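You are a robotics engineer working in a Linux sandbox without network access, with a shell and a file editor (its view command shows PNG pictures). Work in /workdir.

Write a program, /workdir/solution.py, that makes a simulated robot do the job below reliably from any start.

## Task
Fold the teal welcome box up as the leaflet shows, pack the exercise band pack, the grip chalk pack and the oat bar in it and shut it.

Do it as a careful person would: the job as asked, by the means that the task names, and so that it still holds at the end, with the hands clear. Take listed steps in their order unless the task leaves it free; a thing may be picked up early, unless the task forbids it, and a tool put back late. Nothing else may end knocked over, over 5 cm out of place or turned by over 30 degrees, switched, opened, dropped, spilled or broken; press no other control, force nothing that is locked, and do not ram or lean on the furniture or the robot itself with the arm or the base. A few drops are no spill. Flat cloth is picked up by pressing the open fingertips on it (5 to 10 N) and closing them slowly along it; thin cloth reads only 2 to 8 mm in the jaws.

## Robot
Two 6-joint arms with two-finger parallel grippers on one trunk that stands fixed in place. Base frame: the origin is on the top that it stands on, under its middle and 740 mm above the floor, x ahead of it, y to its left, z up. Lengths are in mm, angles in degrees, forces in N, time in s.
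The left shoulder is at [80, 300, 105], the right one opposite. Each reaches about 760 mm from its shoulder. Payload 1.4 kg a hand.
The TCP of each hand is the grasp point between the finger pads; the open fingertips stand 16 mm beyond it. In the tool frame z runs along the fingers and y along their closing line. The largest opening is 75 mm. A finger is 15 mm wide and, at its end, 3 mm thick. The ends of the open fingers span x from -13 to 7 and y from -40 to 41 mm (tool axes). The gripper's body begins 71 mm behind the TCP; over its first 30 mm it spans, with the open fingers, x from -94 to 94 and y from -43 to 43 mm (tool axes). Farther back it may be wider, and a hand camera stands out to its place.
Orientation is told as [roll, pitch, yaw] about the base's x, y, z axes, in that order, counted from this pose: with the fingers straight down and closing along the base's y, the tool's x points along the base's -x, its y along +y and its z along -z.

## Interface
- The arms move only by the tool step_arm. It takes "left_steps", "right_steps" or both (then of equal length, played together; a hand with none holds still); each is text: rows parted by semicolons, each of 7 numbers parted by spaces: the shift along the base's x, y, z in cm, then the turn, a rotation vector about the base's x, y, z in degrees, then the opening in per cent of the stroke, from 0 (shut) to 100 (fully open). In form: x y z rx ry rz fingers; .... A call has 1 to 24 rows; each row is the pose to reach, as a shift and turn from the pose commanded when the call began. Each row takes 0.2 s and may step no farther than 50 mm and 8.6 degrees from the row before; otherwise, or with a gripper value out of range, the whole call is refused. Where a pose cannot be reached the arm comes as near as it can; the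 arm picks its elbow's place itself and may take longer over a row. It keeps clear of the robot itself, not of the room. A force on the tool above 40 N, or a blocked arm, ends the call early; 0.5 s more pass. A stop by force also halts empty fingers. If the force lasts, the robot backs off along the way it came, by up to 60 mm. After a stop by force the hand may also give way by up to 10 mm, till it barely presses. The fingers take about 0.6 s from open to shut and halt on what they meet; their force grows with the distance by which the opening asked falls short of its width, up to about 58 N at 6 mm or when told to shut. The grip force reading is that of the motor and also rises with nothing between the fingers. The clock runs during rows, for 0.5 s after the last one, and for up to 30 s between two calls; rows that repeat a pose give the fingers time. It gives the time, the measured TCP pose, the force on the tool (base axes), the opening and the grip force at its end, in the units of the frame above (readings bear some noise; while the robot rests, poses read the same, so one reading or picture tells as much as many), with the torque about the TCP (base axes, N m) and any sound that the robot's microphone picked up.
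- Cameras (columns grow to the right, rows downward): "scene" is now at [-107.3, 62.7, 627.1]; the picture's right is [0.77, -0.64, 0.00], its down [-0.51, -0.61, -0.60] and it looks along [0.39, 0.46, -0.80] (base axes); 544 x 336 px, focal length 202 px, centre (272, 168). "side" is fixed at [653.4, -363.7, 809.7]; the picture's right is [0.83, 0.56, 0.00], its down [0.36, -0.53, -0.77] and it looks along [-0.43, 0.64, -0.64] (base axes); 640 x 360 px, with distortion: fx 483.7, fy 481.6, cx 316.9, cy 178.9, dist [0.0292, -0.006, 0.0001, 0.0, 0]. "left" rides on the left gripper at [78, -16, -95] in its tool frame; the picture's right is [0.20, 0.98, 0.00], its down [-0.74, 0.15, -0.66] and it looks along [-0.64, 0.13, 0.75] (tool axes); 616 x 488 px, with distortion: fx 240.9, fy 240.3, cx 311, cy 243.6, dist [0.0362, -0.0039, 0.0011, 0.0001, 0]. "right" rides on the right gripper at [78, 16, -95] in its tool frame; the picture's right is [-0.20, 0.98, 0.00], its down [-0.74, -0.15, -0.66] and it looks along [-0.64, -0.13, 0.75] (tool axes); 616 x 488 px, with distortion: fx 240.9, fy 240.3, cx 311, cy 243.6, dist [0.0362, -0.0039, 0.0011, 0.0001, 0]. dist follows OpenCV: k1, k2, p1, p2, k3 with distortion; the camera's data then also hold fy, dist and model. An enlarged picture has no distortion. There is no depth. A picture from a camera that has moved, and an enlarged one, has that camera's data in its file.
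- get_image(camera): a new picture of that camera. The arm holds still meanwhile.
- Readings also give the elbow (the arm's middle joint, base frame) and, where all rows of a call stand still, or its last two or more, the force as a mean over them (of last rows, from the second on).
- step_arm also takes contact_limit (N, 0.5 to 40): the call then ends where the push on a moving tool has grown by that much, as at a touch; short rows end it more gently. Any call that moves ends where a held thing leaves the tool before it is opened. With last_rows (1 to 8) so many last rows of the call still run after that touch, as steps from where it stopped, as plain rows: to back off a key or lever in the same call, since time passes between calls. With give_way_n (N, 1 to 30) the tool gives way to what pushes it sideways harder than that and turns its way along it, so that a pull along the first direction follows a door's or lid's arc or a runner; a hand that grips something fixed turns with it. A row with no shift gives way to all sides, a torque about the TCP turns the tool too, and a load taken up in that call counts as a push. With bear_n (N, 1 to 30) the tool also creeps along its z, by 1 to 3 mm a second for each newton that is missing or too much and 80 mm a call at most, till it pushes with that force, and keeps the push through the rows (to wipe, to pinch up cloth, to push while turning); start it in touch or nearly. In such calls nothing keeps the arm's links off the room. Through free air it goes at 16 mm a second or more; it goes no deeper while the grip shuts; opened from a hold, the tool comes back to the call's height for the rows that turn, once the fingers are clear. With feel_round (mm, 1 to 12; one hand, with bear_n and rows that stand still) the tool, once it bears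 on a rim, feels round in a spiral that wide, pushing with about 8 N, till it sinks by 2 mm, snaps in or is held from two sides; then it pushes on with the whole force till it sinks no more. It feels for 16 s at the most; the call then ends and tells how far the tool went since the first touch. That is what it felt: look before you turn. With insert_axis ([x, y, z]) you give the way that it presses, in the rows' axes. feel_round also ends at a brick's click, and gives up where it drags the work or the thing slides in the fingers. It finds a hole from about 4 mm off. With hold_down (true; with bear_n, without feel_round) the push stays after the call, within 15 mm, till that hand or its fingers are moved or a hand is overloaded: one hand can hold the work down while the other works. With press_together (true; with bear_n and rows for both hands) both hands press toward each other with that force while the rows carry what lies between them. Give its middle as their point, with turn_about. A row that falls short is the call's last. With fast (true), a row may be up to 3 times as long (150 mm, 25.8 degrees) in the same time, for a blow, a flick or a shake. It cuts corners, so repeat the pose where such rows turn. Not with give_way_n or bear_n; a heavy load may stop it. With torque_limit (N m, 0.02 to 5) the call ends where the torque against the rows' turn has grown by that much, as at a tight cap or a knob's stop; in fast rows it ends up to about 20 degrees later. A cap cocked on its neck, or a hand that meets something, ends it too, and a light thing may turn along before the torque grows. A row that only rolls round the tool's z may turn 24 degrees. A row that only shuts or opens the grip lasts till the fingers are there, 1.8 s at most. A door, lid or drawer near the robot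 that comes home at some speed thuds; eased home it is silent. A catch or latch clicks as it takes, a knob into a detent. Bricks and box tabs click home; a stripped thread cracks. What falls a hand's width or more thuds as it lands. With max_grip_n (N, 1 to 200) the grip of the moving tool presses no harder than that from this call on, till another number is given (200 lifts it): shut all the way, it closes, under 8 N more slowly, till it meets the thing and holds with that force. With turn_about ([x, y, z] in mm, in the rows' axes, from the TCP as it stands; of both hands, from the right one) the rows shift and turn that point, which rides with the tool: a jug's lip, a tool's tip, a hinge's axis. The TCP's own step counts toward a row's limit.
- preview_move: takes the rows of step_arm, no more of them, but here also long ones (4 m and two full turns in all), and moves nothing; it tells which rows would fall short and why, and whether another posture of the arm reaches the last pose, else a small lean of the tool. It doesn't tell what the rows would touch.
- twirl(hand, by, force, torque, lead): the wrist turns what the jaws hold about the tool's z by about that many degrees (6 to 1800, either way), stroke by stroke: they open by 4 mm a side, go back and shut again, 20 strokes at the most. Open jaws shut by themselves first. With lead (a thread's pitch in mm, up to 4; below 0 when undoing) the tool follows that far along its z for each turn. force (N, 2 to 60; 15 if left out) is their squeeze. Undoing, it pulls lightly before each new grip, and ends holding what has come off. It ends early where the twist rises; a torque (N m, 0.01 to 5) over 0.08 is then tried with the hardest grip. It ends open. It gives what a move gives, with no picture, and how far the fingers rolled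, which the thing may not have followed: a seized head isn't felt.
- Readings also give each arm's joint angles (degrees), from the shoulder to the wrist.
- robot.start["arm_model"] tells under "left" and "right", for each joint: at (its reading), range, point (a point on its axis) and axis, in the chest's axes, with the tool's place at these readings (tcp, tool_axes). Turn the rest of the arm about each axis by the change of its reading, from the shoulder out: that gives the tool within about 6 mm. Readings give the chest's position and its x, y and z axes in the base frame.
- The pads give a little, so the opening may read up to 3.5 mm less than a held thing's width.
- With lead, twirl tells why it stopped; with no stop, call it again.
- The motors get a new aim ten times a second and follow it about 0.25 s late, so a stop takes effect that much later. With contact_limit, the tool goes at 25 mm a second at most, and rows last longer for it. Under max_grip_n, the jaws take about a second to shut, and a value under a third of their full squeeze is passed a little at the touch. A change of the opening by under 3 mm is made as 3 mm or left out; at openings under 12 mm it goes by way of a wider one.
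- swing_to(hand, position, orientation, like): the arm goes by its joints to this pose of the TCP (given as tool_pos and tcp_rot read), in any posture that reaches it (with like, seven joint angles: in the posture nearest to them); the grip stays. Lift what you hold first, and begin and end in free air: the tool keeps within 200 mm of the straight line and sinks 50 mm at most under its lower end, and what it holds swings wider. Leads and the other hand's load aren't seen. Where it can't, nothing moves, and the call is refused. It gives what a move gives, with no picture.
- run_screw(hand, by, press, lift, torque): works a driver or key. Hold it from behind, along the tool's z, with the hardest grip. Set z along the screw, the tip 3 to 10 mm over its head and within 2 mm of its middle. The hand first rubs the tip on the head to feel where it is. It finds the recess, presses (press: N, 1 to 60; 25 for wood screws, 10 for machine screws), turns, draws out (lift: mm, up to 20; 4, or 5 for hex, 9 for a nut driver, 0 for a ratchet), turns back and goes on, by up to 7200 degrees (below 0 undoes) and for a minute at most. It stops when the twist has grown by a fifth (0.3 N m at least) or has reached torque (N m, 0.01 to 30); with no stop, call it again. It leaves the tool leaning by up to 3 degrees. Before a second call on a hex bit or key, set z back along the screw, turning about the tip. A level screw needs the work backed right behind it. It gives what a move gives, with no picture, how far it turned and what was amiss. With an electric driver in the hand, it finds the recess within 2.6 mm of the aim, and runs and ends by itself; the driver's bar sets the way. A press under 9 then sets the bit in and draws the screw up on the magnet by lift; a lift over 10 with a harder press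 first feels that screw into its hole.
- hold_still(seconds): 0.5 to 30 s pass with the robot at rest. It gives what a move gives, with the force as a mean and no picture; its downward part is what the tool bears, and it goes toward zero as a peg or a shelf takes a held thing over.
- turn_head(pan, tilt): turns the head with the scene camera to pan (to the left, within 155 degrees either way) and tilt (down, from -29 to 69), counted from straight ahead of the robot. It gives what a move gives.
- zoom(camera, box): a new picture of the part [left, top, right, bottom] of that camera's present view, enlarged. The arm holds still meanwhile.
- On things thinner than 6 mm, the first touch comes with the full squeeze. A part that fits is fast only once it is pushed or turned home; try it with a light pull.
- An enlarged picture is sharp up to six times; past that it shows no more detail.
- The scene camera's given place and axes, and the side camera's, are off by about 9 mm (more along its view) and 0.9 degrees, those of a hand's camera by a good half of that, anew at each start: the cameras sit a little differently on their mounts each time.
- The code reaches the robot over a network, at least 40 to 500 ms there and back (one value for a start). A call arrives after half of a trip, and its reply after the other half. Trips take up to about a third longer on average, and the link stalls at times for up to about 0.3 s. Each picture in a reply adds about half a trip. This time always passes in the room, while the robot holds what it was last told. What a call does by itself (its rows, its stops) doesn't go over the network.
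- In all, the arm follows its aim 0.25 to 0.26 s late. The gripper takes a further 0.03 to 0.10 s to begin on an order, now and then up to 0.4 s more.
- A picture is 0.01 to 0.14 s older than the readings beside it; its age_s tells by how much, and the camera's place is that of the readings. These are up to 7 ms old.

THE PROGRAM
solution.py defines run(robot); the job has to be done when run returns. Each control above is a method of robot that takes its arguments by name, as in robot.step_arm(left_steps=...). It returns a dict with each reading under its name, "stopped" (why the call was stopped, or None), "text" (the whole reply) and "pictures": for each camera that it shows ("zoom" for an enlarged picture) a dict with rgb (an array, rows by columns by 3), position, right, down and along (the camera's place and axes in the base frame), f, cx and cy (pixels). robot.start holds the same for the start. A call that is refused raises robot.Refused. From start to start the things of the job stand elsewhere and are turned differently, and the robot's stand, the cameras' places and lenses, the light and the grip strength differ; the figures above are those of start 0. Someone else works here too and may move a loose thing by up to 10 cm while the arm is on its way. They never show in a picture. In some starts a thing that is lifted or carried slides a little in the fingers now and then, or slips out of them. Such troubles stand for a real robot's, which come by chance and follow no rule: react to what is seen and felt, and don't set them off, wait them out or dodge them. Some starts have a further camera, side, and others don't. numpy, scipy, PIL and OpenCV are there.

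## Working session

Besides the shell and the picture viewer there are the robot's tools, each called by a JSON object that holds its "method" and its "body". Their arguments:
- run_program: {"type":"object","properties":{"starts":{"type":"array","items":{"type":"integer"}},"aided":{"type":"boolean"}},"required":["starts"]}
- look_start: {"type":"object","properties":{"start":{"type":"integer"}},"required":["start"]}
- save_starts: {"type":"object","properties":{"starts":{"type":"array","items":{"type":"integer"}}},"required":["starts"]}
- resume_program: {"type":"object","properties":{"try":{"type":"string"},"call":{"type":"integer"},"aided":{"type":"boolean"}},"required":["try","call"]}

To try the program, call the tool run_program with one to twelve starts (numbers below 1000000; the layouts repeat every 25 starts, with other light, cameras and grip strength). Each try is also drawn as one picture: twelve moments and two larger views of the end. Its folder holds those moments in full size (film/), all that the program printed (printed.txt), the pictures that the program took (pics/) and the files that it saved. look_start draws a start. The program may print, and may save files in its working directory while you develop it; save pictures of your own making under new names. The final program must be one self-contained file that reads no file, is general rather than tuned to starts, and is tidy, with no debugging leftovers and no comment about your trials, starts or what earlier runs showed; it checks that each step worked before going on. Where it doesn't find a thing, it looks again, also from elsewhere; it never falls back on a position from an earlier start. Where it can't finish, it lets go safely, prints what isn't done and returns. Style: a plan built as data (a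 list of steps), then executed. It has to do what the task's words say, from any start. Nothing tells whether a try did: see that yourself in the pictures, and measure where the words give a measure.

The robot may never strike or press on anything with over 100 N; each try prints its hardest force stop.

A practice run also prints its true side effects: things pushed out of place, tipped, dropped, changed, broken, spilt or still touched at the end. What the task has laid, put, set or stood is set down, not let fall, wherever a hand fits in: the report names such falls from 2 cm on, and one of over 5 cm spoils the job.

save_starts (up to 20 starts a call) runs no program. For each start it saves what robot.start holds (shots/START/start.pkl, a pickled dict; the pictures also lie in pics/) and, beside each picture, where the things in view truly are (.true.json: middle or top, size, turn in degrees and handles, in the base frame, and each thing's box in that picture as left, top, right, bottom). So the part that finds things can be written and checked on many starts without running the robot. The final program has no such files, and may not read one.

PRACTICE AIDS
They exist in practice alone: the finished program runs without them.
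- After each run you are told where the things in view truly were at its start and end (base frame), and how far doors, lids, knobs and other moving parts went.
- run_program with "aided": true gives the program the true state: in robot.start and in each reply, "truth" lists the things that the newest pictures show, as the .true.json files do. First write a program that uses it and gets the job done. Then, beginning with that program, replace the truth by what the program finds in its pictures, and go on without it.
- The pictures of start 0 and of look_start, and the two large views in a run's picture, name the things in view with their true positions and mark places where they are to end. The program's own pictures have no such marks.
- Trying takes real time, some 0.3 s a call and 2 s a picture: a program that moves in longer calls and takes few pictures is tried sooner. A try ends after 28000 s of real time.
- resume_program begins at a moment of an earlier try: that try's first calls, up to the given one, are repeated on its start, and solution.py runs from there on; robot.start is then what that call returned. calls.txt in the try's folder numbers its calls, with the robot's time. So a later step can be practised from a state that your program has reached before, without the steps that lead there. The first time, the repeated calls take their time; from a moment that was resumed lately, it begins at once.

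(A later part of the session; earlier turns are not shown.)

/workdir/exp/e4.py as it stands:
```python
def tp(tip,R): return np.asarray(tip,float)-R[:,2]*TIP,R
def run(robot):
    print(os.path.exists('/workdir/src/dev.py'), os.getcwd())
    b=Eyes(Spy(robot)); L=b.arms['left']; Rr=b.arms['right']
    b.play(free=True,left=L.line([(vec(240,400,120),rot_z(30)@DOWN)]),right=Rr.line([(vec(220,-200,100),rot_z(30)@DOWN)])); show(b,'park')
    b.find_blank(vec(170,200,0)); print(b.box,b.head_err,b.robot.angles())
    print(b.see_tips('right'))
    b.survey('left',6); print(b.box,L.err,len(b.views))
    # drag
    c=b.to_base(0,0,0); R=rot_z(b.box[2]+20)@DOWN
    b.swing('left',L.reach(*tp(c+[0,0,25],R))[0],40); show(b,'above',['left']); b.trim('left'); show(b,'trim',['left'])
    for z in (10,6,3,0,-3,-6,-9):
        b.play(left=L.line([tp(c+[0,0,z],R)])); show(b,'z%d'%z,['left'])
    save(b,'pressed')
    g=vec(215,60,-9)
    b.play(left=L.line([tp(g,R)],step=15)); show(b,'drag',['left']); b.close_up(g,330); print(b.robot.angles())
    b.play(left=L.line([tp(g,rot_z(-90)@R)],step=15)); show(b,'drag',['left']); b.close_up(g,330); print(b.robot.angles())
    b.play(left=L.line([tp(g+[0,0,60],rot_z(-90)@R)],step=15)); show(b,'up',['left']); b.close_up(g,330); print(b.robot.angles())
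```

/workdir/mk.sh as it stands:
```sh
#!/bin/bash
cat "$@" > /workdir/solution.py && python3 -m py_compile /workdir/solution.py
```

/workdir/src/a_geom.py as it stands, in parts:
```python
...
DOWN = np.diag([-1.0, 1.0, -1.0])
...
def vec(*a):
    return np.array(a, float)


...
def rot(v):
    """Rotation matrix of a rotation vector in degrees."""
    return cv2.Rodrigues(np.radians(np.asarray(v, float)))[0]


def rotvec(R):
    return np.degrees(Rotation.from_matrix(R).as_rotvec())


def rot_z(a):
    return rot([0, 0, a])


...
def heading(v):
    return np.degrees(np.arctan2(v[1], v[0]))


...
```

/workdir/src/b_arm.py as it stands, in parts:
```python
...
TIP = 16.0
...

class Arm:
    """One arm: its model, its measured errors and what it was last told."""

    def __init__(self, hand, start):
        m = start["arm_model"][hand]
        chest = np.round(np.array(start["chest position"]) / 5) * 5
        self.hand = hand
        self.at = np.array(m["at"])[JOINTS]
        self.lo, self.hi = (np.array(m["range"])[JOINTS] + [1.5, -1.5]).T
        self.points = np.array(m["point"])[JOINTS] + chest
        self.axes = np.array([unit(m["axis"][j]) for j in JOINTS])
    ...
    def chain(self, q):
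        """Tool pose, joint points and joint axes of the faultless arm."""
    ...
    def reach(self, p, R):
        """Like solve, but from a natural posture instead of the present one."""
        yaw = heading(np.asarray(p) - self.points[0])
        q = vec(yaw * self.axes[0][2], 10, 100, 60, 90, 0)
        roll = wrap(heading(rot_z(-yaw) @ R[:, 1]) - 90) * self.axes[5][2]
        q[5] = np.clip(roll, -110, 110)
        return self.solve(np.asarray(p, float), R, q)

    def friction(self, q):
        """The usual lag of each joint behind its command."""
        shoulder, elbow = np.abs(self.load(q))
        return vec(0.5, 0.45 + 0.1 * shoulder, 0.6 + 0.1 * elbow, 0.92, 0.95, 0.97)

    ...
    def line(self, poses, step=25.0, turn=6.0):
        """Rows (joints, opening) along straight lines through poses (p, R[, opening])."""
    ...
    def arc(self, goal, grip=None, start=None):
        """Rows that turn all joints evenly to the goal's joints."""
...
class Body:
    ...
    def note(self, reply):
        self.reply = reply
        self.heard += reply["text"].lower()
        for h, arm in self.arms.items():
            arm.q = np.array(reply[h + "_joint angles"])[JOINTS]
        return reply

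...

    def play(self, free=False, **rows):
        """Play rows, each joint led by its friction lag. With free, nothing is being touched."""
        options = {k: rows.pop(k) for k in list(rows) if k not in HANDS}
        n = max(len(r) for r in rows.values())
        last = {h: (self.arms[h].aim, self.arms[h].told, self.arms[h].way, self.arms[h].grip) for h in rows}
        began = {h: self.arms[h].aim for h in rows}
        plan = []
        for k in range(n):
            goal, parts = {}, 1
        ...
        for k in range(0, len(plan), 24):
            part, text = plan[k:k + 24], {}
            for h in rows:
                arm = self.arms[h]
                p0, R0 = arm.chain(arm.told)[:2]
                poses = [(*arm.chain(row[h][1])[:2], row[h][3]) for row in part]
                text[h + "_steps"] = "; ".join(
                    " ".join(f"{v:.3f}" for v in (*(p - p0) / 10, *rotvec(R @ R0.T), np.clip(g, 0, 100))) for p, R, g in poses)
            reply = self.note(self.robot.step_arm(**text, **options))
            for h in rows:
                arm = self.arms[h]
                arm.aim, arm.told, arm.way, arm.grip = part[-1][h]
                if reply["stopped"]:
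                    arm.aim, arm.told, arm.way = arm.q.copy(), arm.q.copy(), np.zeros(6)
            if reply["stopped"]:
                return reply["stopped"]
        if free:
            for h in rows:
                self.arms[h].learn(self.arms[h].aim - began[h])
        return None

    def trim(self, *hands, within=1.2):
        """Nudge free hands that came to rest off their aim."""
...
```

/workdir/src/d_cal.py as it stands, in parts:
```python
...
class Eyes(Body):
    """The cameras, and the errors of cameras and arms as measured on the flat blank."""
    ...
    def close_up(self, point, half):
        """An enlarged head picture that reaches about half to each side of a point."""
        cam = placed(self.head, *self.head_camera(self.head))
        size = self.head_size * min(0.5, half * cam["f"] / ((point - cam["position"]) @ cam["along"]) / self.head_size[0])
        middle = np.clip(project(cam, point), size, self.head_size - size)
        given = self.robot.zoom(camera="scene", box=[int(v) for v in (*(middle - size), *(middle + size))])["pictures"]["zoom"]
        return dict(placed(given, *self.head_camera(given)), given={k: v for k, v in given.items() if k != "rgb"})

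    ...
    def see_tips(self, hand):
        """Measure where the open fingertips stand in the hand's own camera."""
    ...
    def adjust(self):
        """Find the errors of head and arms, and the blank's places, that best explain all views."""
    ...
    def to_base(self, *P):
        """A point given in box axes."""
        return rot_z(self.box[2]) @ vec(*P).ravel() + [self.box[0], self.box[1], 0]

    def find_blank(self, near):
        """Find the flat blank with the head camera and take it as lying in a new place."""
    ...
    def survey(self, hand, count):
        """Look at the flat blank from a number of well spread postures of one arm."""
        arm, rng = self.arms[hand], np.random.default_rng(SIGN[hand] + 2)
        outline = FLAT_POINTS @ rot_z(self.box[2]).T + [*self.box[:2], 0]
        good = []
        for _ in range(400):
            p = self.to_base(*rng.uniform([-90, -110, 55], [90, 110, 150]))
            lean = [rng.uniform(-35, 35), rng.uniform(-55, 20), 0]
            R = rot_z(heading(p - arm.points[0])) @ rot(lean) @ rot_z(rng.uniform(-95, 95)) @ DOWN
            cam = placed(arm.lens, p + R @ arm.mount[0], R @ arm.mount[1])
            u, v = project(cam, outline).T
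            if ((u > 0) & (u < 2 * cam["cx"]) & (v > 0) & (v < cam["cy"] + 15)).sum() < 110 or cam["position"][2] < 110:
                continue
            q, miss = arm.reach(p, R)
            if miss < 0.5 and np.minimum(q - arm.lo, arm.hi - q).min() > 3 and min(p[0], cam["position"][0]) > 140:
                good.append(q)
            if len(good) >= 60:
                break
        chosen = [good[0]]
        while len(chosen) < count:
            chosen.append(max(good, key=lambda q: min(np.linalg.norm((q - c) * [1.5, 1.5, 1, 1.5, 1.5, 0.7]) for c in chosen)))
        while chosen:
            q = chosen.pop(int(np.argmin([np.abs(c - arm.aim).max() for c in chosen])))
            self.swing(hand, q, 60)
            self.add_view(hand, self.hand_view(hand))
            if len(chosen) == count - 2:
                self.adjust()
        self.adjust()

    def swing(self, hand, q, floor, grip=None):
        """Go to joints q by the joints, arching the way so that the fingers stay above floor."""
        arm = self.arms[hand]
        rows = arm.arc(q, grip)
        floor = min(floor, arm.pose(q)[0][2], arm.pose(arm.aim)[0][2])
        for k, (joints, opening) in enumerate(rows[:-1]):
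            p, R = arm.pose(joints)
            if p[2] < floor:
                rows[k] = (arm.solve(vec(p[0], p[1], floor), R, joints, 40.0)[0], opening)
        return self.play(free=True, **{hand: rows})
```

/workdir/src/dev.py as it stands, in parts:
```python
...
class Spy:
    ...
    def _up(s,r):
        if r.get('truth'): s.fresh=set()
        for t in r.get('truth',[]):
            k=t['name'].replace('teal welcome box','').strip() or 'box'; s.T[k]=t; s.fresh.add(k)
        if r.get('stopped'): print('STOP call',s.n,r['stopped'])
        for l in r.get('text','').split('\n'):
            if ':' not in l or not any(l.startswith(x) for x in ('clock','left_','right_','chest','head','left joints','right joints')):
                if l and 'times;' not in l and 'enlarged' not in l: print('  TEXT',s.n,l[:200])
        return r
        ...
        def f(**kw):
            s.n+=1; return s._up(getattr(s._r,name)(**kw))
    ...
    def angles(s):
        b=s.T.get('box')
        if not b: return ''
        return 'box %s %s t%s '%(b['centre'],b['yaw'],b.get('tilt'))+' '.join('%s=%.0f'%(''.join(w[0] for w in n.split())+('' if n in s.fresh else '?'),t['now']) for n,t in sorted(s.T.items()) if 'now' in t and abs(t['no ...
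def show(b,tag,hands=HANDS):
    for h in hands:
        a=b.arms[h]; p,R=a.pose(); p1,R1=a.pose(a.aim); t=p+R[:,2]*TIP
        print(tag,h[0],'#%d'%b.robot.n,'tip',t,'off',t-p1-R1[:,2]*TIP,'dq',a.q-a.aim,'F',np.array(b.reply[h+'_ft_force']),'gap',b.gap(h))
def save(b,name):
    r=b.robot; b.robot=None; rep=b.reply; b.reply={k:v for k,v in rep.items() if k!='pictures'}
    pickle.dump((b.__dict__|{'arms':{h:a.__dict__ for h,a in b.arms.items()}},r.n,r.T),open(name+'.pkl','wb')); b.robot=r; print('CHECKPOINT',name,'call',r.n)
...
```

{"method": "run_program", "body": {"starts": [0], "aided": true}}

```text
start 0: the program ran to its end; ended at 47 s after 34 calls; force stops 0; side effects: none; picture: runs/009_start0/film.png
truly, at the start (base frame, mm): teal welcome box middle [217.0, 220.0, 2.0], turned 87.0 degrees; exercise band pack middle [54.0, 572.0, 17.0], turned 91.0 degrees; teal welcome box inside top [213.0, 220.0, 3.0], turned 87.0 degrees; grip chalk pack middle [143.0, 567.0, 17.0], turned 87.0 degrees; oat bar middle [228.0, 563.0, 16.0], turned 84.0 degrees; teal welcome box right front ear middle [304.0, 323.0, 2.0], turned to -0.0 degrees (shut 90.0, open 0.0); teal welcome box front wall middle [299.0, 215.0, 2.0], turned to 0.0 degrees (shut 90.0, open 0.0); teal welcome box right outer wall middle [223.0, 337.0, 2.0], turned to -0.0 degrees (shut 90.0, open 0.0); teal welcome box right wall top middle [225.0, 369.0, 2.0], turned to 0.0 degrees (shut 90.0, open 0.0); teal welcome box right inner wall middle [227.0, 401.0, 2.0], turned to 0.0 degrees (shut 90.0, open 0.0); teal welcome box left front ear middle [292.0, 106.0, 2.0], turned to -0.0 degrees (shut 90.0, open 0.0); teal welcome box right back ear middle [141.0, 333.0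, 2.0], turned to 0.0 degrees (shut 90.0, open 0.0); teal welcome box left outer wall middle [210.0, 102.0, 2.0], turned to -0.0 degrees (shut 90.0, open 0.0); teal welcome box back wall middle [133.0, 225.0, 2.0], turned to -0.0 degrees (shut 90.0, open 0.0); teal welcome box left wall top middle [208.0, 70.0, 2.0], turned to 0.0 degrees (shut 90.0, open 0.0); teal welcome box left inner wall middle [206.0, 38.0, 2.0], turned to 0.0 degrees (shut 90.0, open 0.0)
truly, at the end (base frame, mm): teal welcome box middle [217.0, 220.0, 2.0], turned 87.0 degrees; exercise band pack middle [54.0, 572.0, 17.0], turned 91.0 degrees; teal welcome box inside top [213.0, 220.0, 3.0], turned 87.0 degrees; grip chalk pack middle [143.0, 567.0, 17.0], turned 87.0 degrees; oat bar middle [228.0, 563.0, 16.0], turned 84.0 degrees; teal welcome box left outer wall middle [210.0, 102.0, 2.0], turned to -0.0 degrees (shut 90.0, open 0.0); teal welcome box left wall top middle [208.0, 70.0, 2.0], turned to 0.0 degrees (shut 90.0, open 0.0); teal welcome box left inner wall middle [206.0, 38.0, 2.0], turned to 0.0 degrees (shut 90.0, open 0.0); teal welcome box left back ear middle [129.0, 116.0, 2.0], turned to 0.0 degrees (shut 90.0, open 0.0); teal welcome box left front ear middle [292.0, 106.0, 2.0], turned to -0.0 degrees (shut 90.0, open 0.0); teal welcome box back wall middle [133.0, 225.0, 2.0], turned to -0.0 degrees (shut 90.0, open 0.0); teal welcome box front wall middle [299.0, 215.0, 2.0], turned to 0.0 degrees (shut 90.0, open 0.0); teal welcome box left lid wing middle [46.0, 132.0, 2.0], turned to 0.0 degrees (shut 90.0, open 0.0); teal welcome box lid middle [52.0, 230.0, 2.0], turned to -0.0 degrees (shut 90.0, open 0.0); teal welcome box right outer wall middle [223.0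, 337.0, 2.0], turned to -0.0 degrees (shut 90.0, open 0.0); teal welcome box right back ear middle [141.0, 333.0, 2.0], turned to 0.0 degrees (shut 90.0, open 0.0)
truly, parts that move: teal welcome box right front ear turns from 90 (shut) to 0 (open) degrees: -0 at the start, -0 to -0 on the way, -0 at the end; teal welcome box front wall turns from 90 (shut) to 0 (open) degrees: 0 at the start, 0 to 0 on the way, 0 at the end; teal welcome box right outer wall turns from 90 (shut) to 0 (open) degrees: -0 at the start, -0 to -0 on the way, -0 at the end; teal welcome box right wall top turns from 90 (shut) to 0 (open) degrees: 0 at the start, 0 to 0 on the way, 0 at the end; teal welcome box right inner wall turns from 90 (shut) to 0 (open) degrees: 0 at the start, 0 to 0 on the way, 0 at the end; teal welcome box left front ear turns from 90 (shut) to 0 (open) degrees: -0 at the start, -0 to -0 on the way, -0 at the end; teal welcome box right back ear turns from 90 (shut) to 0 (open) degrees: 0 at the start, 0 to 0 on the way, 0 at the end; teal welcome box left outer wall turns from 90 (shut) to 0 (open) degrees: -0 at the start, -0 to -0 on the way, -0 at the end
proached as far as the arm can: row 15 (row 15: the arm would meet the robot's body; short by 9.0 mm and 8.0 degrees)
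above l #18 tip [214.5 255.7  63.4] off [-6.6 41.  38.4] dq [-15.6 -12.3   0.    6.3 -14.2 -51.9] F [-0.1  1.1  1.7] gap 74.9
trim l #21 tip [219.3 254.4  59.1] off [-1.9 39.7 34.1] dq [-14.5 -10.9   0.    4.8 -13.2 -50.4] F [ 0.6  0.7 -0.5] gap 74.9
  TEXT 22 left hand out of reach, approached as far as the arm can: row 1 (row 1: the arm would meet the robot's body; short by 14.0 mm and 1.0 degrees)
z10 l #22 tip [221.8 254.   58.3] off [ 0.7 39.3 48.3] dq [-14.6 -12.1  -2.4   7.9 -13.3 -50.5] F [ 0.2 -0.3  1.4] gap 74.9
  TEXT 23 left hand out of reach, approached as far as the arm can: row 1 (row 1: the arm would meet the robot's body; short by 4.0 mm and 0.0 degrees)
z6 l #23 tip [221.3 254.1  57.9] off [ 0.1 39.3 51.9] dq [-14.6 -12.5  -3.    9.  -13.3 -50.5] F [0.  0.7 1.3] gap 74.9
z3 l #24 tip [221.3 254.1  57.9] off [ 0.1 39.3 54.9] dq [-14.6 -12.8  -3.4   9.8 -13.3 -50.5] F [0.  0.4 1.6] gap 74.9
z0 l #25 tip [221.3 254.1  57.9] off [ 0.1 39.3 57.9] dq [-14.6 -13.1  -3.9  10.6 -13.3 -50.5] F [ 1.3 -0.4  2.1] gap 74.9
z-3 l #26 tip [221.3 254.1  57.9] off [ 0.1 39.3 60.9] dq [-14.6 -13.4  -4.4  11.4 -13.3 -50.5] F [-0.1  0.3  0.8] gap 74.9
  TEXT 27 left hand out of reach, approached as far as the arm can: row 1 (row 1: the arm would meet the robot's body; short by 3.0 mm and 0.0 degrees)
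z-6 l #27 tip [221.3 254.1  57.9] off [ 0.1 39.3 63.9] dq [-14.6 -13.7  -4.8  12.2 -13.3 -50.5] F [-0.1 -0.4  1.8] gap 74.9
  TEXT 28 left hand out of reach, approached as far as the arm can: row 1 (row 1: the arm would meet the robot's body; short by 3.0 mm and 0.0 degrees)
z-9 l #28 tip [221.3 254.1  57.9] off [ 0.1 39.3 66.9] dq [-14.6 -14.1  -5.3  13.  -13.3 -50.5] F [-0.1  0.6  2.3] gap 74.9
CHECKPOINT pressed call 28
drag l #29 tip [199.4  98.   54.6] off [-15.6  38.   63.6] dq [ -5.4 -19.6   6.    2.5  -9.6 -41.2] F [-0.7  3.  -1.2] gap 74.9
box [217.0, 220.0, 2.0] 87.0 t0 
drag l #31 tip [198.4 102.5  57.6] off [-16.6  42.5  66.6] dq [ -8.2 -10.8  -2.   20.7 -16.  -46.2] F [-1.6  2.6 -1.1] gap 74.9
box [217.0, 220.0, 2.0] 87.0 t0 
  TEXT 33 left hand out of reach, approached as far as the arm can: row 4 (row 4: joint 4 at its end (1 is at the shoulder); short by 7.0 mm and 0.0 degrees)
up l #33 tip [206.4  95.8 115.2] off [-8.6 35.8 64.2] dq [ -8.5  -6.9  -6.2  20.  -16.  -47.7] F [-1.7  0.1 -2. ] gap 74.9
box [217.0, 220.0, 2.0] 87.0 t0
```

```bash
cd /workdir; head -20 runs/009_start0/printed.txt; cat runs/009_start0/calls.txt | tr '\n' ';'
```

```text
True /workdir/runs/009_start0
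park l #1 tip [237.6 401.6 103.3] off [-2.4  1.6 -0.7] dq [-0.2 -0.2  0.3 -0.1  0.6  0. ] F [2.2 1.3 1.5] gap 74.9
park r #1 tip [ 217.5 -201.7   84. ] off [-2.5 -1.7 -0. ] dq [ 0.2 -0.3  0.3  0.4  0.2 -0. ] F [1.6 0.7 0.9] gap 74.9
  TEXT 3 taken
[214.4 210.5  -3.6] [-0.  -0.4 -1.7 -0.6  0.7 -0.4] box [217.0, 220.0, 2.0] 87.0 t0 
True
  TEXT 7 taken
  TEXT 9 taken
  TEXT 11 taken
  TEXT 13 taken
  TEXT 15 taken
  TEXT 17 taken
[221.1 214.8  -3.6] [-3.2 -4.8 -0.1  0.2 -0.4  0.   0.1  0.7 -0.8 -1.6 -0.4  0.7 -3.9 -2.8 -5.5  0.2 -1.  -0.   0.1  0.8  0.2 -0.2  0.7  0.3  0.   0. ] 7
  TEXT 18 left hand out of reach, approached as far as the arm can: row 15 (row 15: the arm would meet the robot's body; short by 9.0 mm and 8.0 degrees)
above l #18 tip [214.5 255.7  63.4] off [-6.6 41.  38.4] dq [-15.6 -12.3   0.    6.3 -14.2 -51.9] F [-0.1  1.1  1.7] gap 74.9
trim l #21 tip [219.3 254.4  59.1] off [-1.9 39.7 34.1] dq [-14.5 -10.9   0.    4.8 -13.2 -50.4] F [ 0.6  0.7 -0.5] gap 74.9
  TEXT 22 left hand out of reach, approached as far as the arm can: row 1 (row 1: the arm would meet the robot's body; short by 14.0 mm and 1.0 degrees)
z10 l #22 tip [221.8 254.   58.3] off [ 0.7 39.3 48.3] dq [-14.6 -12.1  -2.4   7.9 -13.3 -50.5] F [ 0.2 -0.3  1.4] gap 74.9
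  TEXT 23 left hand out of reach, approached as far as the arm can: row 1 (row 1: the arm would meet the robot's body; short by 4.0 mm and 0.0 degrees)
z6 l #23 tip [221.3 254.1  57.9] off [ 0.1 39.3 51.9] dq [-14.6 -12.5  -3.    9.  -13.3 -50.5] F [0.  0.7 1.3] gap 74.9
1 2.4 s step_arm;2 3.7 s turn_head;3 3.8 s get_image;4 4.2 s zoom;5 4.5 s zoom;6 7.9 s step_arm;7 8.0 s get_image;8 10.1 s step_arm;9 10.3 s get_image;10 13.2 s step_arm;11 13.3 s get_image;12 18.1 s step_arm;13 18.2 s get_image;14 22.1 s step_arm;15 22.2 s get_image;16 25.8 s step_arm;17 25.9 s get_image;18 29.9 s step_arm;19 30.8 s step_arm;20 31.6 s step_arm;21 32.4 s step_arm;22 33.2 s step_arm;23 34.0 s step_arm;24 34.8 s step_arm;25 35.7 s step_arm;26 36.5 s step_arm;27 37.3 s step_arm;28 38.1 s step_arm;29 41.0 s step_arm;30 41.1 s zoom;31 45.0 s step_arm;32 45.1 s zoom;33 46.5 s step_arm;34 46.6 s zoom;
```

```bash
cd /workdir; python3 - <<'E'
import re
s=open('src/dev.py').read()
s=s.replace("if l and 'times;' not in l","if l and l!='taken' and 'times;' not in l")
s+='''
def tp(tip,R): return np.asarray(tip,float)-R[:,2]*TIP,R
def preview(b,h,poses):
    a=b.arms[h]; p0,R0=a.chain(a.told)[:2]
    t='; '.join(' '.join('%.3f'%v for v in (*(p-p0)/10,*rotvec(R@R0.T),a.grip)) for p,R in poses)
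    b.robot.n+=1; return b.robot._r.preview_move(**{h+'_steps':t})['text']
'''
open('src/dev.py','w').write(s)
s=open('src/b_arm.py').read()
s=s.replace('''            reply = self.note(self.robot.step_arm(**text, **options))
''','''            reply = self.note(self.robot.step_arm(**text, **options))
            stopped = reply["stopped"] or ("out of reach" if "out of reach" in reply["text"] else None)
''').replace('''                if reply["stopped"]:
                    arm.aim''','''                if stopped:
                    arm.aim''').replace('''            if reply["stopped"]:
                return reply["stopped"]''','''            if stopped:
                return stopped''')
open('src/b_arm.py','w').write(s)
E
cat > exp/e5.py <<'E'
import re
def brief(t):
    m=re.search(r'row \d+[^\n]*',t); return m.group(0)[:110] if m else t[:30]
def run(robot):
    b=Eyes(Spy(robot)); L=b.arms['left']; Rr=b.arms['right']
    print('own base')
    for roll in (0,45,90,-45,-90,115):
      for z in (20,80):
        b.play(left=L.arc(L.reach(vec(330,300,z+10),rot_z(roll)@DOWN)[0],0))
        t=preview(b,'left',[(vec(x,300,z),rot_z(roll)@DOWN) for x in range(320,80,-10)])
        if roll==0 and z==20: print(t[:900])
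        print(roll,z,brief(t))
    b.play(left=L.arc(L.reach(vec(250,200,100),DOWN)[0],0))
    print('post')
    for yaw in (0,-60,-120,-170):
        b.play(left=L.arc(L.reach(vec(240,0,60),rot_z(yaw)@DOWN)[0],0))
        print(yaw,brief(preview(b,'left',[(vec(x,0,30),rot_z(yaw)@DOWN) for x in range(240,0,-10)])))
    print('hands: right y from -200 by 10')
    for grip in (0,100):
      for tilt,roll in ((0,0),(0,90),(20,0),(20,90),(40,0),(40,90)):
        b.play(right=Rr.arc(Rr.reach(vec(240,-200,60),rot([tilt,0,0])@rot_z(90-roll)@DOWN)[0],grip))
        b.play(left=L.arc(L.reach(vec(240,0,60),rot([-tilt,0,0])@rot_z(-90+roll)@DOWN)[0],grip))
        print(grip,tilt,roll,brief(preview(b,'right',[(vec(240,y,60),rot([tilt,0,0])@rot_z(90-roll)@DOWN) for y in range(-200,40,10)])))
E
./mk.sh src/a_geom.py src/b_arm.py src/c_vis.py src/d_cal.py src/dev.py exp/e5.py
```

```text
(no output)
```

{"method": "run_program", "body": {"starts": [0]}}

```text
start 0: the program ran to its end; ended at 126 s after 71 calls; force stops 0; side effects: none; picture: runs/010_start0/film.png
truly, at the start (base frame, mm): teal welcome box middle [217.0, 220.0, 2.0], turned 87.0 degrees; exercise band pack middle [54.0, 572.0, 17.0], turned 91.0 degrees; teal welcome box inside top [213.0, 220.0, 3.0], turned 87.0 degrees; grip chalk pack middle [143.0, 567.0, 17.0], turned 87.0 degrees; oat bar middle [228.0, 563.0, 16.0], turned 84.0 degrees; teal welcome box right front ear middle [304.0, 323.0, 2.0], turned to -0.0 degrees (shut 90.0, open 0.0); teal welcome box front wall middle [299.0, 215.0, 2.0], turned to 0.0 degrees (shut 90.0, open 0.0); teal welcome box right outer wall middle [223.0, 337.0, 2.0], turned to -0.0 degrees (shut 90.0, open 0.0); teal welcome box right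 wall top middle [225.0, 369.0, 2.0], turned to 0.0 degrees (shut 90.0, open 0.0); teal welcome box right inner wall middle [227.0, 401.0, 2.0], turned to 0.0 degrees (shut 90.0, open 0.0); teal welcome box left front ear middle [292.0, 106.0, 2.0], turned to -0.0 degrees (shut 90.0, open 0.0); teal welcome box right back ear middle [141.0, 333.0, 2.0], turned to 0.0 degrees (shut 90.0, open 0.0); teal welcome box left outer wall middle [210.0, 102.0, 2.0], turned to -0.0 degrees (shut 90.0, open 0.0); teal welcome box back wall middle [133.0, 225.0, 2.0], turned to -0.0 degrees (shut 90.0, open 0.0); teal welcome box left wall top middle [208.0, 70.0, 2.0], turned to 0.0 degrees (shut 90.0, open 0.0); teal welcome box left inner wall middle [206.0, 38.0, 2.0], turned to 0.0 degrees (shut 90.0, open 0.0)
truly, at the end (base frame, mm): teal welcome box middle [217.0, 220.0, 2.0], turned 87.0 degrees; exercise band pack middle [54.0, 572.0, 17.0], turned 91.0 degrees; teal welcome box inside top [213.0, 220.0, 3.0], turned 87.0 degrees; grip chalk pack middle [143.0, 567.0, 17.0], turned 87.0 degrees; oat bar middle [228.0, 563.0, 16.0], turned 84.0 degrees; teal welcome box left inner wall middle [206.0, 38.0, 2.0], turned to 0.0 degrees (shut 90.0, open 0.0); teal welcome box left wall top middle [208.0, 70.0, 2.0], turned to 0.0 degrees (shut 90.0, open 0.0); teal welcome box left outer wall middle [210.0, 102.0, 2.0], turned to -0.0 degrees (shut 90.0, open 0.0); teal welcome box left front ear middle [292.0, 106.0, 2.0], turned to -0.0 degrees (shut 90.0, open 0.0); teal welcome box left back ear middle [129.0, 116.0, 2.0], turned to 0.0 degrees (shut 90.0, open 0.0); teal welcome box front wall middle [299.0, 215.0, 2.0], turned to 0.0 degrees (shut 90.0, open 0.0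); teal welcome box left lid wing middle [46.0, 132.0, 2.0], turned to 0.0 degrees (shut 90.0, open 0.0); teal welcome box back wall middle [133.0, 225.0, 2.0], turned to -0.0 degrees (shut 90.0, open 0.0); teal welcome box lid middle [52.0, 230.0, 2.0], turned to -0.0 degrees (shut 90.0, open 0.0); teal welcome box right front ear middle [304.0, 323.0, 2.0], turned to -0.0 degrees (shut 90.0, open 0.0); teal welcome box right outer wall middle [223.0, 337.0, 2.0], turned to -0.0 degrees (shut 90.0, open 0.0)
truly, parts that move: teal welcome box right front ear turns from 90 (shut) to 0 (open) degrees: -0 at the start, -0 to -0 on the way, -0 at the end; teal welcome box front wall turns from 90 (shut) to 0 (open) degrees: 0 at the start, 0 to 0 on the way, 0 at the end; teal welcome box right outer wall turns from 90 (shut) to 0 (open) degrees: -0 at the start, -0 to -0 on the way, -0 at the end; teal welcome box right wall top turns from 90 (shut) to 0 (open) degrees: 0 at the start, 0 to 0 on the way, 0 at the end; teal welcome box right inner wall turns from 90 (shut) to 0 (open) degrees: 0 at the start, 0 to 0 on the way, 0 at the end; teal welcome box left front ear turns from 90 (shut) to 0 (open) degrees: -0 at the start, -0 to -0 on the way, -0 at the end; teal welcome box right back ear turns from 90 (shut) to 0 (open) degrees: 0 at the start, 0 to 0 on the way, 0 at the end; teal welcome box left outer wall turns from 90 (shut) to 0 (open) degrees: -0 at the start, -0 to -0 on the way, -0 at the end
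ow 16: the arm would meet the robot's body; short by 10.0 mm and 0.0 
115 80 row 19, 20, 21, 22, 23, 24 (row 19: the arm would meet the robot's body; short by 13.0 mm and 0.0 degrees; no 
post
0 row 16, 17, 18, 19, 20, 21, 22, 23, 24 (row 16: the arm would meet the robot's body; short by 13.0 mm and 0.0 
-60 row 19, 20, 21, 22, 23, 24 (row 19: the arm would meet the robot's body; short by 5.0 mm and 0.0 degrees; no c
-120 row 18, 19, 20, 21, 22, 23, 24 (row 18: the arm would meet the robot's body; short by 7.0 mm and 0.0 degrees; 
-170 row 13, 14, 15, 16, 17, 18, 19, 20, 21, 22, 23, 24 (row 13: the arm would meet the robot's body; short by 10.0
hands: right y from -200 by 10
  TEXT 36 left hand out of reach, approached as far as the arm can: row 4 (row 4: the arm would meet the other arm; short by 2.0 mm and 8.0 degrees)
0 0 0 row 2, 3, 4, 5, 6, 7, 8, 9, 10, 11, 12, 13, 14, 15, 16, 17, 18, 19, 20, 21, 22, 23, 24 (row 2: the arm would m
0 0 90 row 6, 7, 8, 9, 10, 11, 12, 13, 14, 15, 16, 17, 18, 19, 20, 21, 22, 23, 24 (row 6: the arm would meet the othe
0 20 0 row 9, 10, 11, 12, 13, 14, 15, 16, 17, 18, 19, 20, 21, 22, 23, 24 (row 9: the arm would meet the other arm; sh
0 20 90 row 17, 18, 19, 20, 21, 22, 23, 24 (row 17: the arm would meet the other arm; short by 8.0 mm and 0.0 degrees;
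0 40 0 row 20, 21, 22, 23, 24 (row 20: the arm would meet the other arm; short by 9.0 mm and 0.0 degrees; no clear po
0 40 90 every row is in reach
  TEXT 55 left hand out of reach, approached as far as the arm can: row 12 (row 12: the arm would meet the other arm; short by 2.0 mm and 8.0 degrees)
100 0 0 row 1, 2, 3, 4, 5, 6, 7, 8, 9, 10, 11, 12, 13, 14, 15, 16, 17, 18, 19, 20, 21, 22, 23, 24 (row 1: the arm woul
  TEXT 57 right hand out of reach, approached as far as the arm can: row 1 (row 1: the arm would meet the other arm; short by 4.0 mm and 5.0 degrees)
  TEXT 58 the left forearm leant on something, up to 7 N
100 0 90 row 1, 2, 3, 4, 5, 6, 7, 8, 9, 10, 11, 12, 13, 14, 15, 16, 17, 18, 19, 20, 21, 22, 23, 24 (row 1: the arm woul
  TEXT 60 the left forearm leant on something, up to 7 N
100 20 0 row 9, 10, 11, 12, 13, 14, 15, 16, 17, 18, 19, 20, 21, 22, 23, 24 (row 9: the arm would meet the other arm; sh
100 20 90 row 17, 18, 19, 20, 21, 22, 23, 24 (row 17: the arm would meet the other arm; short by 12.0 mm and 0.0 degrees
100 40 0 row 20, 21, 22, 23, 24 (row 20: the arm would meet the other arm; short by 5.0 mm and 0.0 degrees; no clear po
100 40 90 every row is in reach
```

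```bash
cd /workdir; head -19 runs/010_start0/printed.txt | sed -E 's/(row [0-9]+)(, [0-9]+)+/\1/' | cut -c1-260
```

```text
own base
left hand would fall short: row 11 (row 11: the arm would meet the robot's body; short by 4.0 mm and 0.0 degrees; no clear posture reaches the last pose from here)
0 20 row 11 (row 11: the arm would meet the robot's body; short
0 80 row 15 (row 15: the arm would meet the robot's body; short by 5.0 mm and 0
45 20 row 19 (row 19: the arm would meet the robot's body; short by 12.0 mm and 0.0 degrees; no 
45 80 row 19 (row 19: the arm would meet the robot's body; short by 4.0 mm and 0.0 degrees; no c
90 20 row 17 (row 17: the arm would meet the robot's body; short by 11.0 mm and 0.0 degr
90 80 row 20 (row 20: the arm would meet the robot's body; short by 12.0 mm and 0.0 degrees; no clea
-45 20 row 15 (row 15: the arm would meet the robot's body; short by 5.0 mm and 0
-45 80 row 20 (row 20: the arm would meet the robot's body; short by 12.0 mm and 0.0 degrees; no clea
-90 20 row 17 (row 17: the arm would meet the robot's body; short by 4.0 mm and 0.0 degre
-90 80 row 20 (row 20: the arm would meet the robot's body; short by 12.0 mm and 0.0 degrees; no clea
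115 20 row 16 (row 16: the arm would meet the robot's body; short by 10.0 mm and 0.0 
115 80 row 19 (row 19: the arm would meet the robot's body; short by 13.0 mm and 0.0 degrees; no 
post
0 row 16 (row 16: the arm would meet the robot's body; short by 13.0 mm and 0.0 
-60 row 19 (row 19: the arm would meet the robot's body; short by 5.0 mm and 0.0 degrees; no c
-120 row 18 (row 18: the arm would meet the robot's body; short by 7.0 mm and 0.0 degrees; 
-170 row 13 (row 13: the arm would meet the robot's body; short by 10.0
```

```bash
cd /workdir; cat > exp/e4.py <<'E'
def run(robot):
    b=Eyes(Spy(robot)); L=b.arms['left']; Rr=b.arms['right']
    b.play(free=True,left=L.line([(vec(240,400,120),rot_z(30)@DOWN)]),right=Rr.line([(vec(240,-200,100),rot_z(30)@DOWN)]))
    b.find_blank(vec(170,200,0))
    print(b.see_tips('right'))
    b.survey('left',5)
    c=b.to_base(20,-30,0); R=rot_z(heading(c-L.points[0])+90)@DOWN
    b.swing('left',L.reach(*tp(c+[0,0,25],R))[0],40); show(b,'above',['left']); b.trim('left'); show(b,'trim',['left'])
    for z in (10,3,-3,-9):
        b.play(left=L.line([tp(c+[0,0,z],R)])); show(b,'z%d'%z,['left'])
    g=vec(235,30,-9)
    b.play(left=L.line([tp(g,R)],step=15)); show(b,'drag',['left']); b.close_up(g,330); print(b.robot.angles())
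    b.play(left=L.line([tp(g,rot_z(-90)@R),tp(g,rot_z(-177)@R)],step=15)); show(b,'drag',['left']); b.close_up(g,330); print(b.robot.angles())
    b.play(left=L.line([tp(g+[0,0,60],rot_z(-177)@R)],step=15)); show(b,'up',['left'])
    b.swing('left',L.reach(vec(260,330,100),DOWN)[0],60); print(b.see_tips('left'))
    b.find_blank(vec(230,0,0)); print(b.box, b.robot.angles())
    b.survey('left',4); b.swing('left',L.reach(vec(260,330,100),DOWN)[0],60)
    b.survey('right',7); b.swing('right',Rr.reach(vec(260,-300,100),DOWN)[0],60)
    print(b.box,b.places,b.head_err,L.err,Rr.err,len(b.views),L.lag,Rr.lag,sep='\n'); f=b.adjust(); print(f.cost,len(f.fun))
    save(b,'cal')
E
./mk.sh src/a_geom.py src/b_arm.py src/c_vis.py src/d_cal.py src/dev.py exp/e4.py
```

```text
(no output)
```

{"method": "run_program", "body": {"starts": [0], "aided": true}}

```text
start 0: the program ran to its end; ended at 86 s after 54 calls; force stops 0; side effects: none; picture: runs/011_start0/film.png
truly, at the start (base frame, mm): teal welcome box middle [217.0, 220.0, 2.0], turned 87.0 degrees; exercise band pack middle [54.0, 572.0, 17.0], turned 91.0 degrees; teal welcome box inside top [213.0, 220.0, 3.0], turned 87.0 degrees; grip chalk pack middle [143.0, 567.0, 17.0], turned 87.0 degrees; oat bar middle [228.0, 563.0, 16.0], turned 84.0 degrees; teal welcome box right front ear middle [304.0, 323.0, 2.0], turned to -0.0 degrees (shut 90.0, open 0.0); teal welcome box front wall middle [299.0, 215.0, 2.0], turned to 0.0 degrees (shut 90.0, open 0.0); teal welcome box right outer wall middle [223.0, 337.0, 2.0], turned to -0.0 degrees (shut 90.0, open 0.0); teal welcome box right wall top middle [225.0, 369.0, 2.0], turned to 0.0 degrees (shut 90.0, open 0.0); teal welcome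 box right inner wall middle [227.0, 401.0, 2.0], turned to 0.0 degrees (shut 90.0, open 0.0); teal welcome box left front ear middle [292.0, 106.0, 2.0], turned to -0.0 degrees (shut 90.0, open 0.0); teal welcome box right back ear middle [141.0, 333.0, 2.0], turned to 0.0 degrees (shut 90.0, open 0.0); teal welcome box left outer wall middle [210.0, 102.0, 2.0], turned to -0.0 degrees (shut 90.0, open 0.0); teal welcome box back wall middle [133.0, 225.0, 2.0], turned to -0.0 degrees (shut 90.0, open 0.0); teal welcome box left wall top middle [208.0, 70.0, 2.0], turned to 0.0 degrees (shut 90.0, open 0.0); teal welcome box left inner wall middle [206.0, 38.0, 2.0], turned to 0.0 degrees (shut 90.0, open 0.0)
truly, at the end (base frame, mm): teal welcome box middle [217.0, 220.0, 2.0], turned 87.0 degrees; exercise band pack middle [54.0, 572.0, 17.0], turned 91.0 degrees; teal welcome box inside top [213.0, 220.0, 3.0], turned 87.0 degrees; grip chalk pack middle [143.0, 567.0, 17.0], turned 87.0 degrees; oat bar middle [228.0, 563.0, 16.0], turned 84.0 degrees; teal welcome box right outer wall middle [223.0, 337.0, 2.0], turned to -0.0 degrees (shut 90.0, open 0.0); teal welcome box right wall top middle [225.0, 369.0, 2.0], turned to 0.0 degrees (shut 90.0, open 0.0); teal welcome box right front ear middle [304.0, 323.0, 2.0], turned to -0.0 degrees (shut 90.0, open 0.0); teal welcome box right inner wall middle [227.0, 401.0, 2.0], turned to 0.0 degrees (shut 90.0, open 0.0); teal welcome box right back ear middle [141.0, 333.0, 2.0], turned to 0.0 degrees (shut 90.0, open 0.0); teal welcome box front wall middle [299.0, 215.0, 2.0], turned to 0.0 degrees (shut 90.0, open 0.0); teal welcome box back wall middle [133.0, 225.0, 2.0], turned to -0.0 degrees (shut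 90.0, open 0.0); teal welcome box right lid wing middle [58.0, 328.0, 2.0], turned to 0.0 degrees (shut 90.0, open 0.0); teal welcome box lid middle [52.0, 230.0, 2.0], turned to -0.0 degrees (shut 90.0, open 0.0); teal welcome box left front ear middle [292.0, 106.0, 2.0], turned to -0.0 degrees (shut 90.0, open 0.0); teal welcome box left outer wall middle [210.0, 102.0, 2.0], turned to -0.0 degrees (shut 90.0, open 0.0)
truly, parts that move: teal welcome box right front ear turns from 90 (shut) to 0 (open) degrees: -0 at the start, -0 to -0 on the way, -0 at the end; teal welcome box front wall turns from 90 (shut) to 0 (open) degrees: 0 at the start, 0 to 0 on the way, 0 at the end; teal welcome box right outer wall turns from 90 (shut) to 0 (open) degrees: -0 at the start, -0 to -0 on the way, -0 at the end; teal welcome box right wall top turns from 90 (shut) to 0 (open) degrees: 0 at the start, 0 to 0 on the way, 0 at the end; teal welcome box right inner wall turns from 90 (shut) to 0 (open) degrees: 0 at the start, 0 to 0 on the way, 0 at the end; teal welcome box left front ear turns from 90 (shut) to 0 (open) degrees: -0 at the start, -0 to -0 on the way, -0 at the end; teal welcome box right back ear turns from 90 (shut) to 0 (open) degrees: 0 at the start, 0 to 0 on the way, 0 at the end; teal welcome box left outer wall turns from 90 (shut) to 0 (open) degrees: -0 at the start, -0 to -0 on the way, -0 at the end
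 l #18 tip [176.4 291.1  95.4] off [-0.  0.  0.] dq [0. 0. 0. 0. 0. 0.] F [0.4 0.7 1.2] gap 74.9
  TEXT 19 left hand out of reach, approached as far as the arm can: row 1 (row 1: the arm would meet the robot's body; short by 15.0 mm and 7.0 degrees)
z-3 l #19 tip [176.4 291.1  95.4] off [-0.  0.  0.] dq [0. 0. 0. 0. 0. 0.] F [0.6 2.2 1.7] gap 74.9
  TEXT 20 left hand out of reach, approached as far as the arm can: row 1 (row 1: the arm would meet the robot's body; short by 15.0 mm and 7.0 degrees)
z-9 l #20 tip [176.4 291.1  95.4] off [-0.  0.  0.] dq [0. 0. 0. 0. 0. 0.] F [0.5 1.8 1. ] gap 74.9
  TEXT 21 left hand out of reach, approached as far as the arm can: row 1 (row 1: the arm would meet the robot's body; short by 16.0 mm and 5.0 degrees)
drag l #21 tip [176.4 291.1  95.4] off [-0.  0.  0.] dq [0. 0. 0. 0. 0. 0.] F [-0.7  1.9  1.7] gap 74.9
box [217.0, 220.0, 2.0] 87.0 t0 
  TEXT 23 left hand out of reach, approached as far as the arm can: row 1 (row 1: the arm would meet the robot's body; short by 16.0 mm and 2.0 degrees)
drag l #23 tip [176.  291.1  94.9] off [ 0.  0. -0.] dq [0. 0. 0. 0. 0. 0.] F [0.4 2.  1.8] gap 74.9
box [217.0, 220.0, 2.0] 87.0 t0 
up l #25 tip [233.8  30.8  46.1] off [-1.2  0.8 -4.9] dq [ 0.2  0.   1.1 -1.2  0.1  1. ] F [-1.3  2.9 -1.8] gap 74.9
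False
[219.6 213.7  -3.7] box [217.0, 220.0, 2.0] 87.0 t0 
  TEXT 33 left hand out of reach, approached as far as the arm can: row 11 (row 11: the arm would meet the robot's body; short by 4.0 mm and 3.0 degrees)
  TEXT 35 left hand out of reach, approached as far as the arm can: row 4 (row 4: the arm would meet the robot's body; short by 5.0 mm and 7.0 degrees)
  TEXT 37 left hand out of reach, approached as far as the arm can: row 1 (row 1: the arm would meet the robot's body; short by 5.0 mm and 4.0 degrees)
  TEXT 42 right hand out of reach, approached as far as the arm can: row 5 (row 5: the arm would meet the other arm; short by 11.0 mm and 5.0 degrees)
[217.6 215.9  -3.9]
[array([216.7, 215.1,  -4. ]), array([217.6, 215.9,  -3.9])]
[-3.5 -4.   0.2 -0.5  0.8 -0. ]
[-3.1 -4.5 -1.2  0.2 -0.3  0.   0.6  0.6  0.  -2.  -0.3  0.9 -7.  -1.9 -3.9  0.  -0.8 -0.1  0.2  1.3 -0.1  0.3  0.3  0.   0.  -0. ]
[ 3.4  3.7  2.2  0.6 -0.1  0.3 -0.2  1.3  1.3  1.9 -1.9  1.  13.5 -5.7  0.4 -0.2 -1.6 -0.  -0.5 -0.9 -0.7 -0.5  0.3  0.2  0.   0.1]
18
[[1.2 1.1 1.1 0.9 1.3 1.3]
 [1.  1.  0.8 0.8 1.2 1. ]]
[[0.9 0.9 1.1 1.3 1.2 1.2]
 [0.8 0.8 1.3 1.1 1.1 1. ]]
87.08682246178728 170
CHECKPOINT cal call 54
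```

```bash
cd /workdir; python3 - <<'E'
s=open('src/b_arm.py').read()
s=s.replace('''    def friction(self, q):''','''    def spheres(self, q):
        """Balls (x, y, z, radius) that roughly fill the hand, and those that fill the arm up to the forearm."""
        p, R, P, A = self.chain(q)
        hand = [[*(p + R @ ball[:3]), ball[3]] for ball in HAND_BALLS]
        hand += [[*P[3], 38], [*(P[4] + A[4] * 20 * np.sign(A[4] @ (P[4] - P[5]))), 38]]
        limbs = [[*(P[0] * [1, 1, 0] + [0, 0, 45]), 42]]
        limbs += [[*(P[1] + (P[2] - P[1]) * t), 37] for t in np.linspace(0, 1, 7)]
        limbs += [[*(P[2] + (P[3] - P[2]) * t), 35] for t in (0.2, 0.4, 0.6, 0.8)]
        return np.array(hand), np.array(limbs)

    def friction(self, q):''')
s=s.replace('''

class Arm:''','''HAND_BALLS = np.array([[0, 0, 0, 14], [0, 0, -35, 22], [0, 0, -86, 43], [0, 0, -130, 36], [0, 0, -170, 34],
                       [76, 0, -90, 22], [-76, 0, -90, 20], [45, 0, -86, 28], [-45, 0, -86, 28]], float)
POST_BALLS = np.array([[0, 0, 20, 50]] + [[-0.2 * z, 0, z, 28] for z in range(70, 500, 40)], float)


def room(a, b):
    """The least distance between two sets of balls."""
    return (np.linalg.norm(a[:, None, :3] - b[None, :, :3], axis=2) - a[:, None, 3] - b[None, :, 3]).min()


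class Arm:''',1)
s=s.replace('''    def play(self, free''','''    def clearance(self, hand, q, other=None):
        """Room between an arm at joints q and the rest of the robot."""
        mate = self.arms["right" if hand == "left" else "left"]
        own, limbs = self.arms[hand].spheres(q)
        rest = np.vstack([*mate.spheres(mate.aim if other is None else other), POST_BALLS])
        return min(room(own, limbs[:7]), room(np.vstack([own, limbs]), rest))

    def play(self, free''')
open('src/b_arm.py','w').write(s)
s=open('src/d_cal.py').read()
s=s.replace("and min(p[0], cam[\"position\"][0]) > 140:","and self.clearance(hand, q) > 45:")
s=s.replace('''        rows = arm.arc(q, grip)
        floor''','''        rows = arm.arc(q, grip)
        tight = min(15, self.clearance(hand, q) - 1, self.clearance(hand, arm.aim) - 1)
        if min(self.clearance(hand, joints) for joints, _ in rows) < tight:
            via = (q + arm.aim) / 2
            via[1:5] = 25, 72, 80, 90
            rows = arm.arc(via, grip) + arm.arc(q, grip, via)
        floor''')
open('src/d_cal.py','w').write(s)
E
cat > exp/e4.py <<'E'
def run(robot):
    b=Eyes(Spy(robot)); L=b.arms['left']; Rr=b.arms['right']
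    b.play(free=True,left=L.line([(vec(240,420,120),rot_z(30)@DOWN)]),right=Rr.line([(vec(250,-330,100),rot_z(60)@DOWN)]))
    b.find_blank(vec(170,200,0))
    print(b.see_tips('right'))
    c=b.to_base(20,-40,0); R=rot_z(heading(c-L.points[0])+80)@DOWN
    b.swing('left',L.reach(*tp(c+[0,0,25],R))[0],40); show(b,'above',['left']); b.trim('left'); show(b,'trim',['left'])
    for z in (10,3,-3,-9,-14):
        b.play(left=L.line([tp(c+[0,0,z],R)])); show(b,'z%d'%z,['left'])
    g=vec(200,40,-14)
    b.play(left=L.line([tp(g,R)],step=15)); show(b,'drag',['left']); b.close_up(g,330); print(b.robot.angles())
    b.play(left=L.line([tp(g,rot_z(-90)@R),tp(g,rot_z(-177)@R)],step=15)); show(b,'drag',['left']); b.close_up(g,330); print(b.robot.angles())
    b.play(left=L.line([tp(g+[0,0,70],rot_z(-177)@R)],step=15)); show(b,'up',['left'])
    b.swing('left',L.reach(vec(250,330,100),rot_z(-60)@DOWN)[0],60); print(b.see_tips('left'))
    b.find_blank(vec(230,0,0)); print(b.box, b.robot.angles())
    b.survey('left',7); b.swing('left',L.reach(vec(250,330,100),rot_z(-60)@DOWN)[0],60)
    b.survey('right',7); b.swing('right',Rr.reach(vec(250,-330,100),rot_z(60)@DOWN)[0],60)
    print(b.box,b.places,b.head_err,L.err,Rr.err,len(b.views),L.lag,Rr.lag,sep='\n'); f=b.adjust(); print(f.cost,len(f.fun))
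    save(b,'cal')
E
./mk.sh src/a_geom.py src/b_arm.py src/c_vis.py src/d_cal.py src/dev.py exp/e4.py
```

```text
(no output)
```

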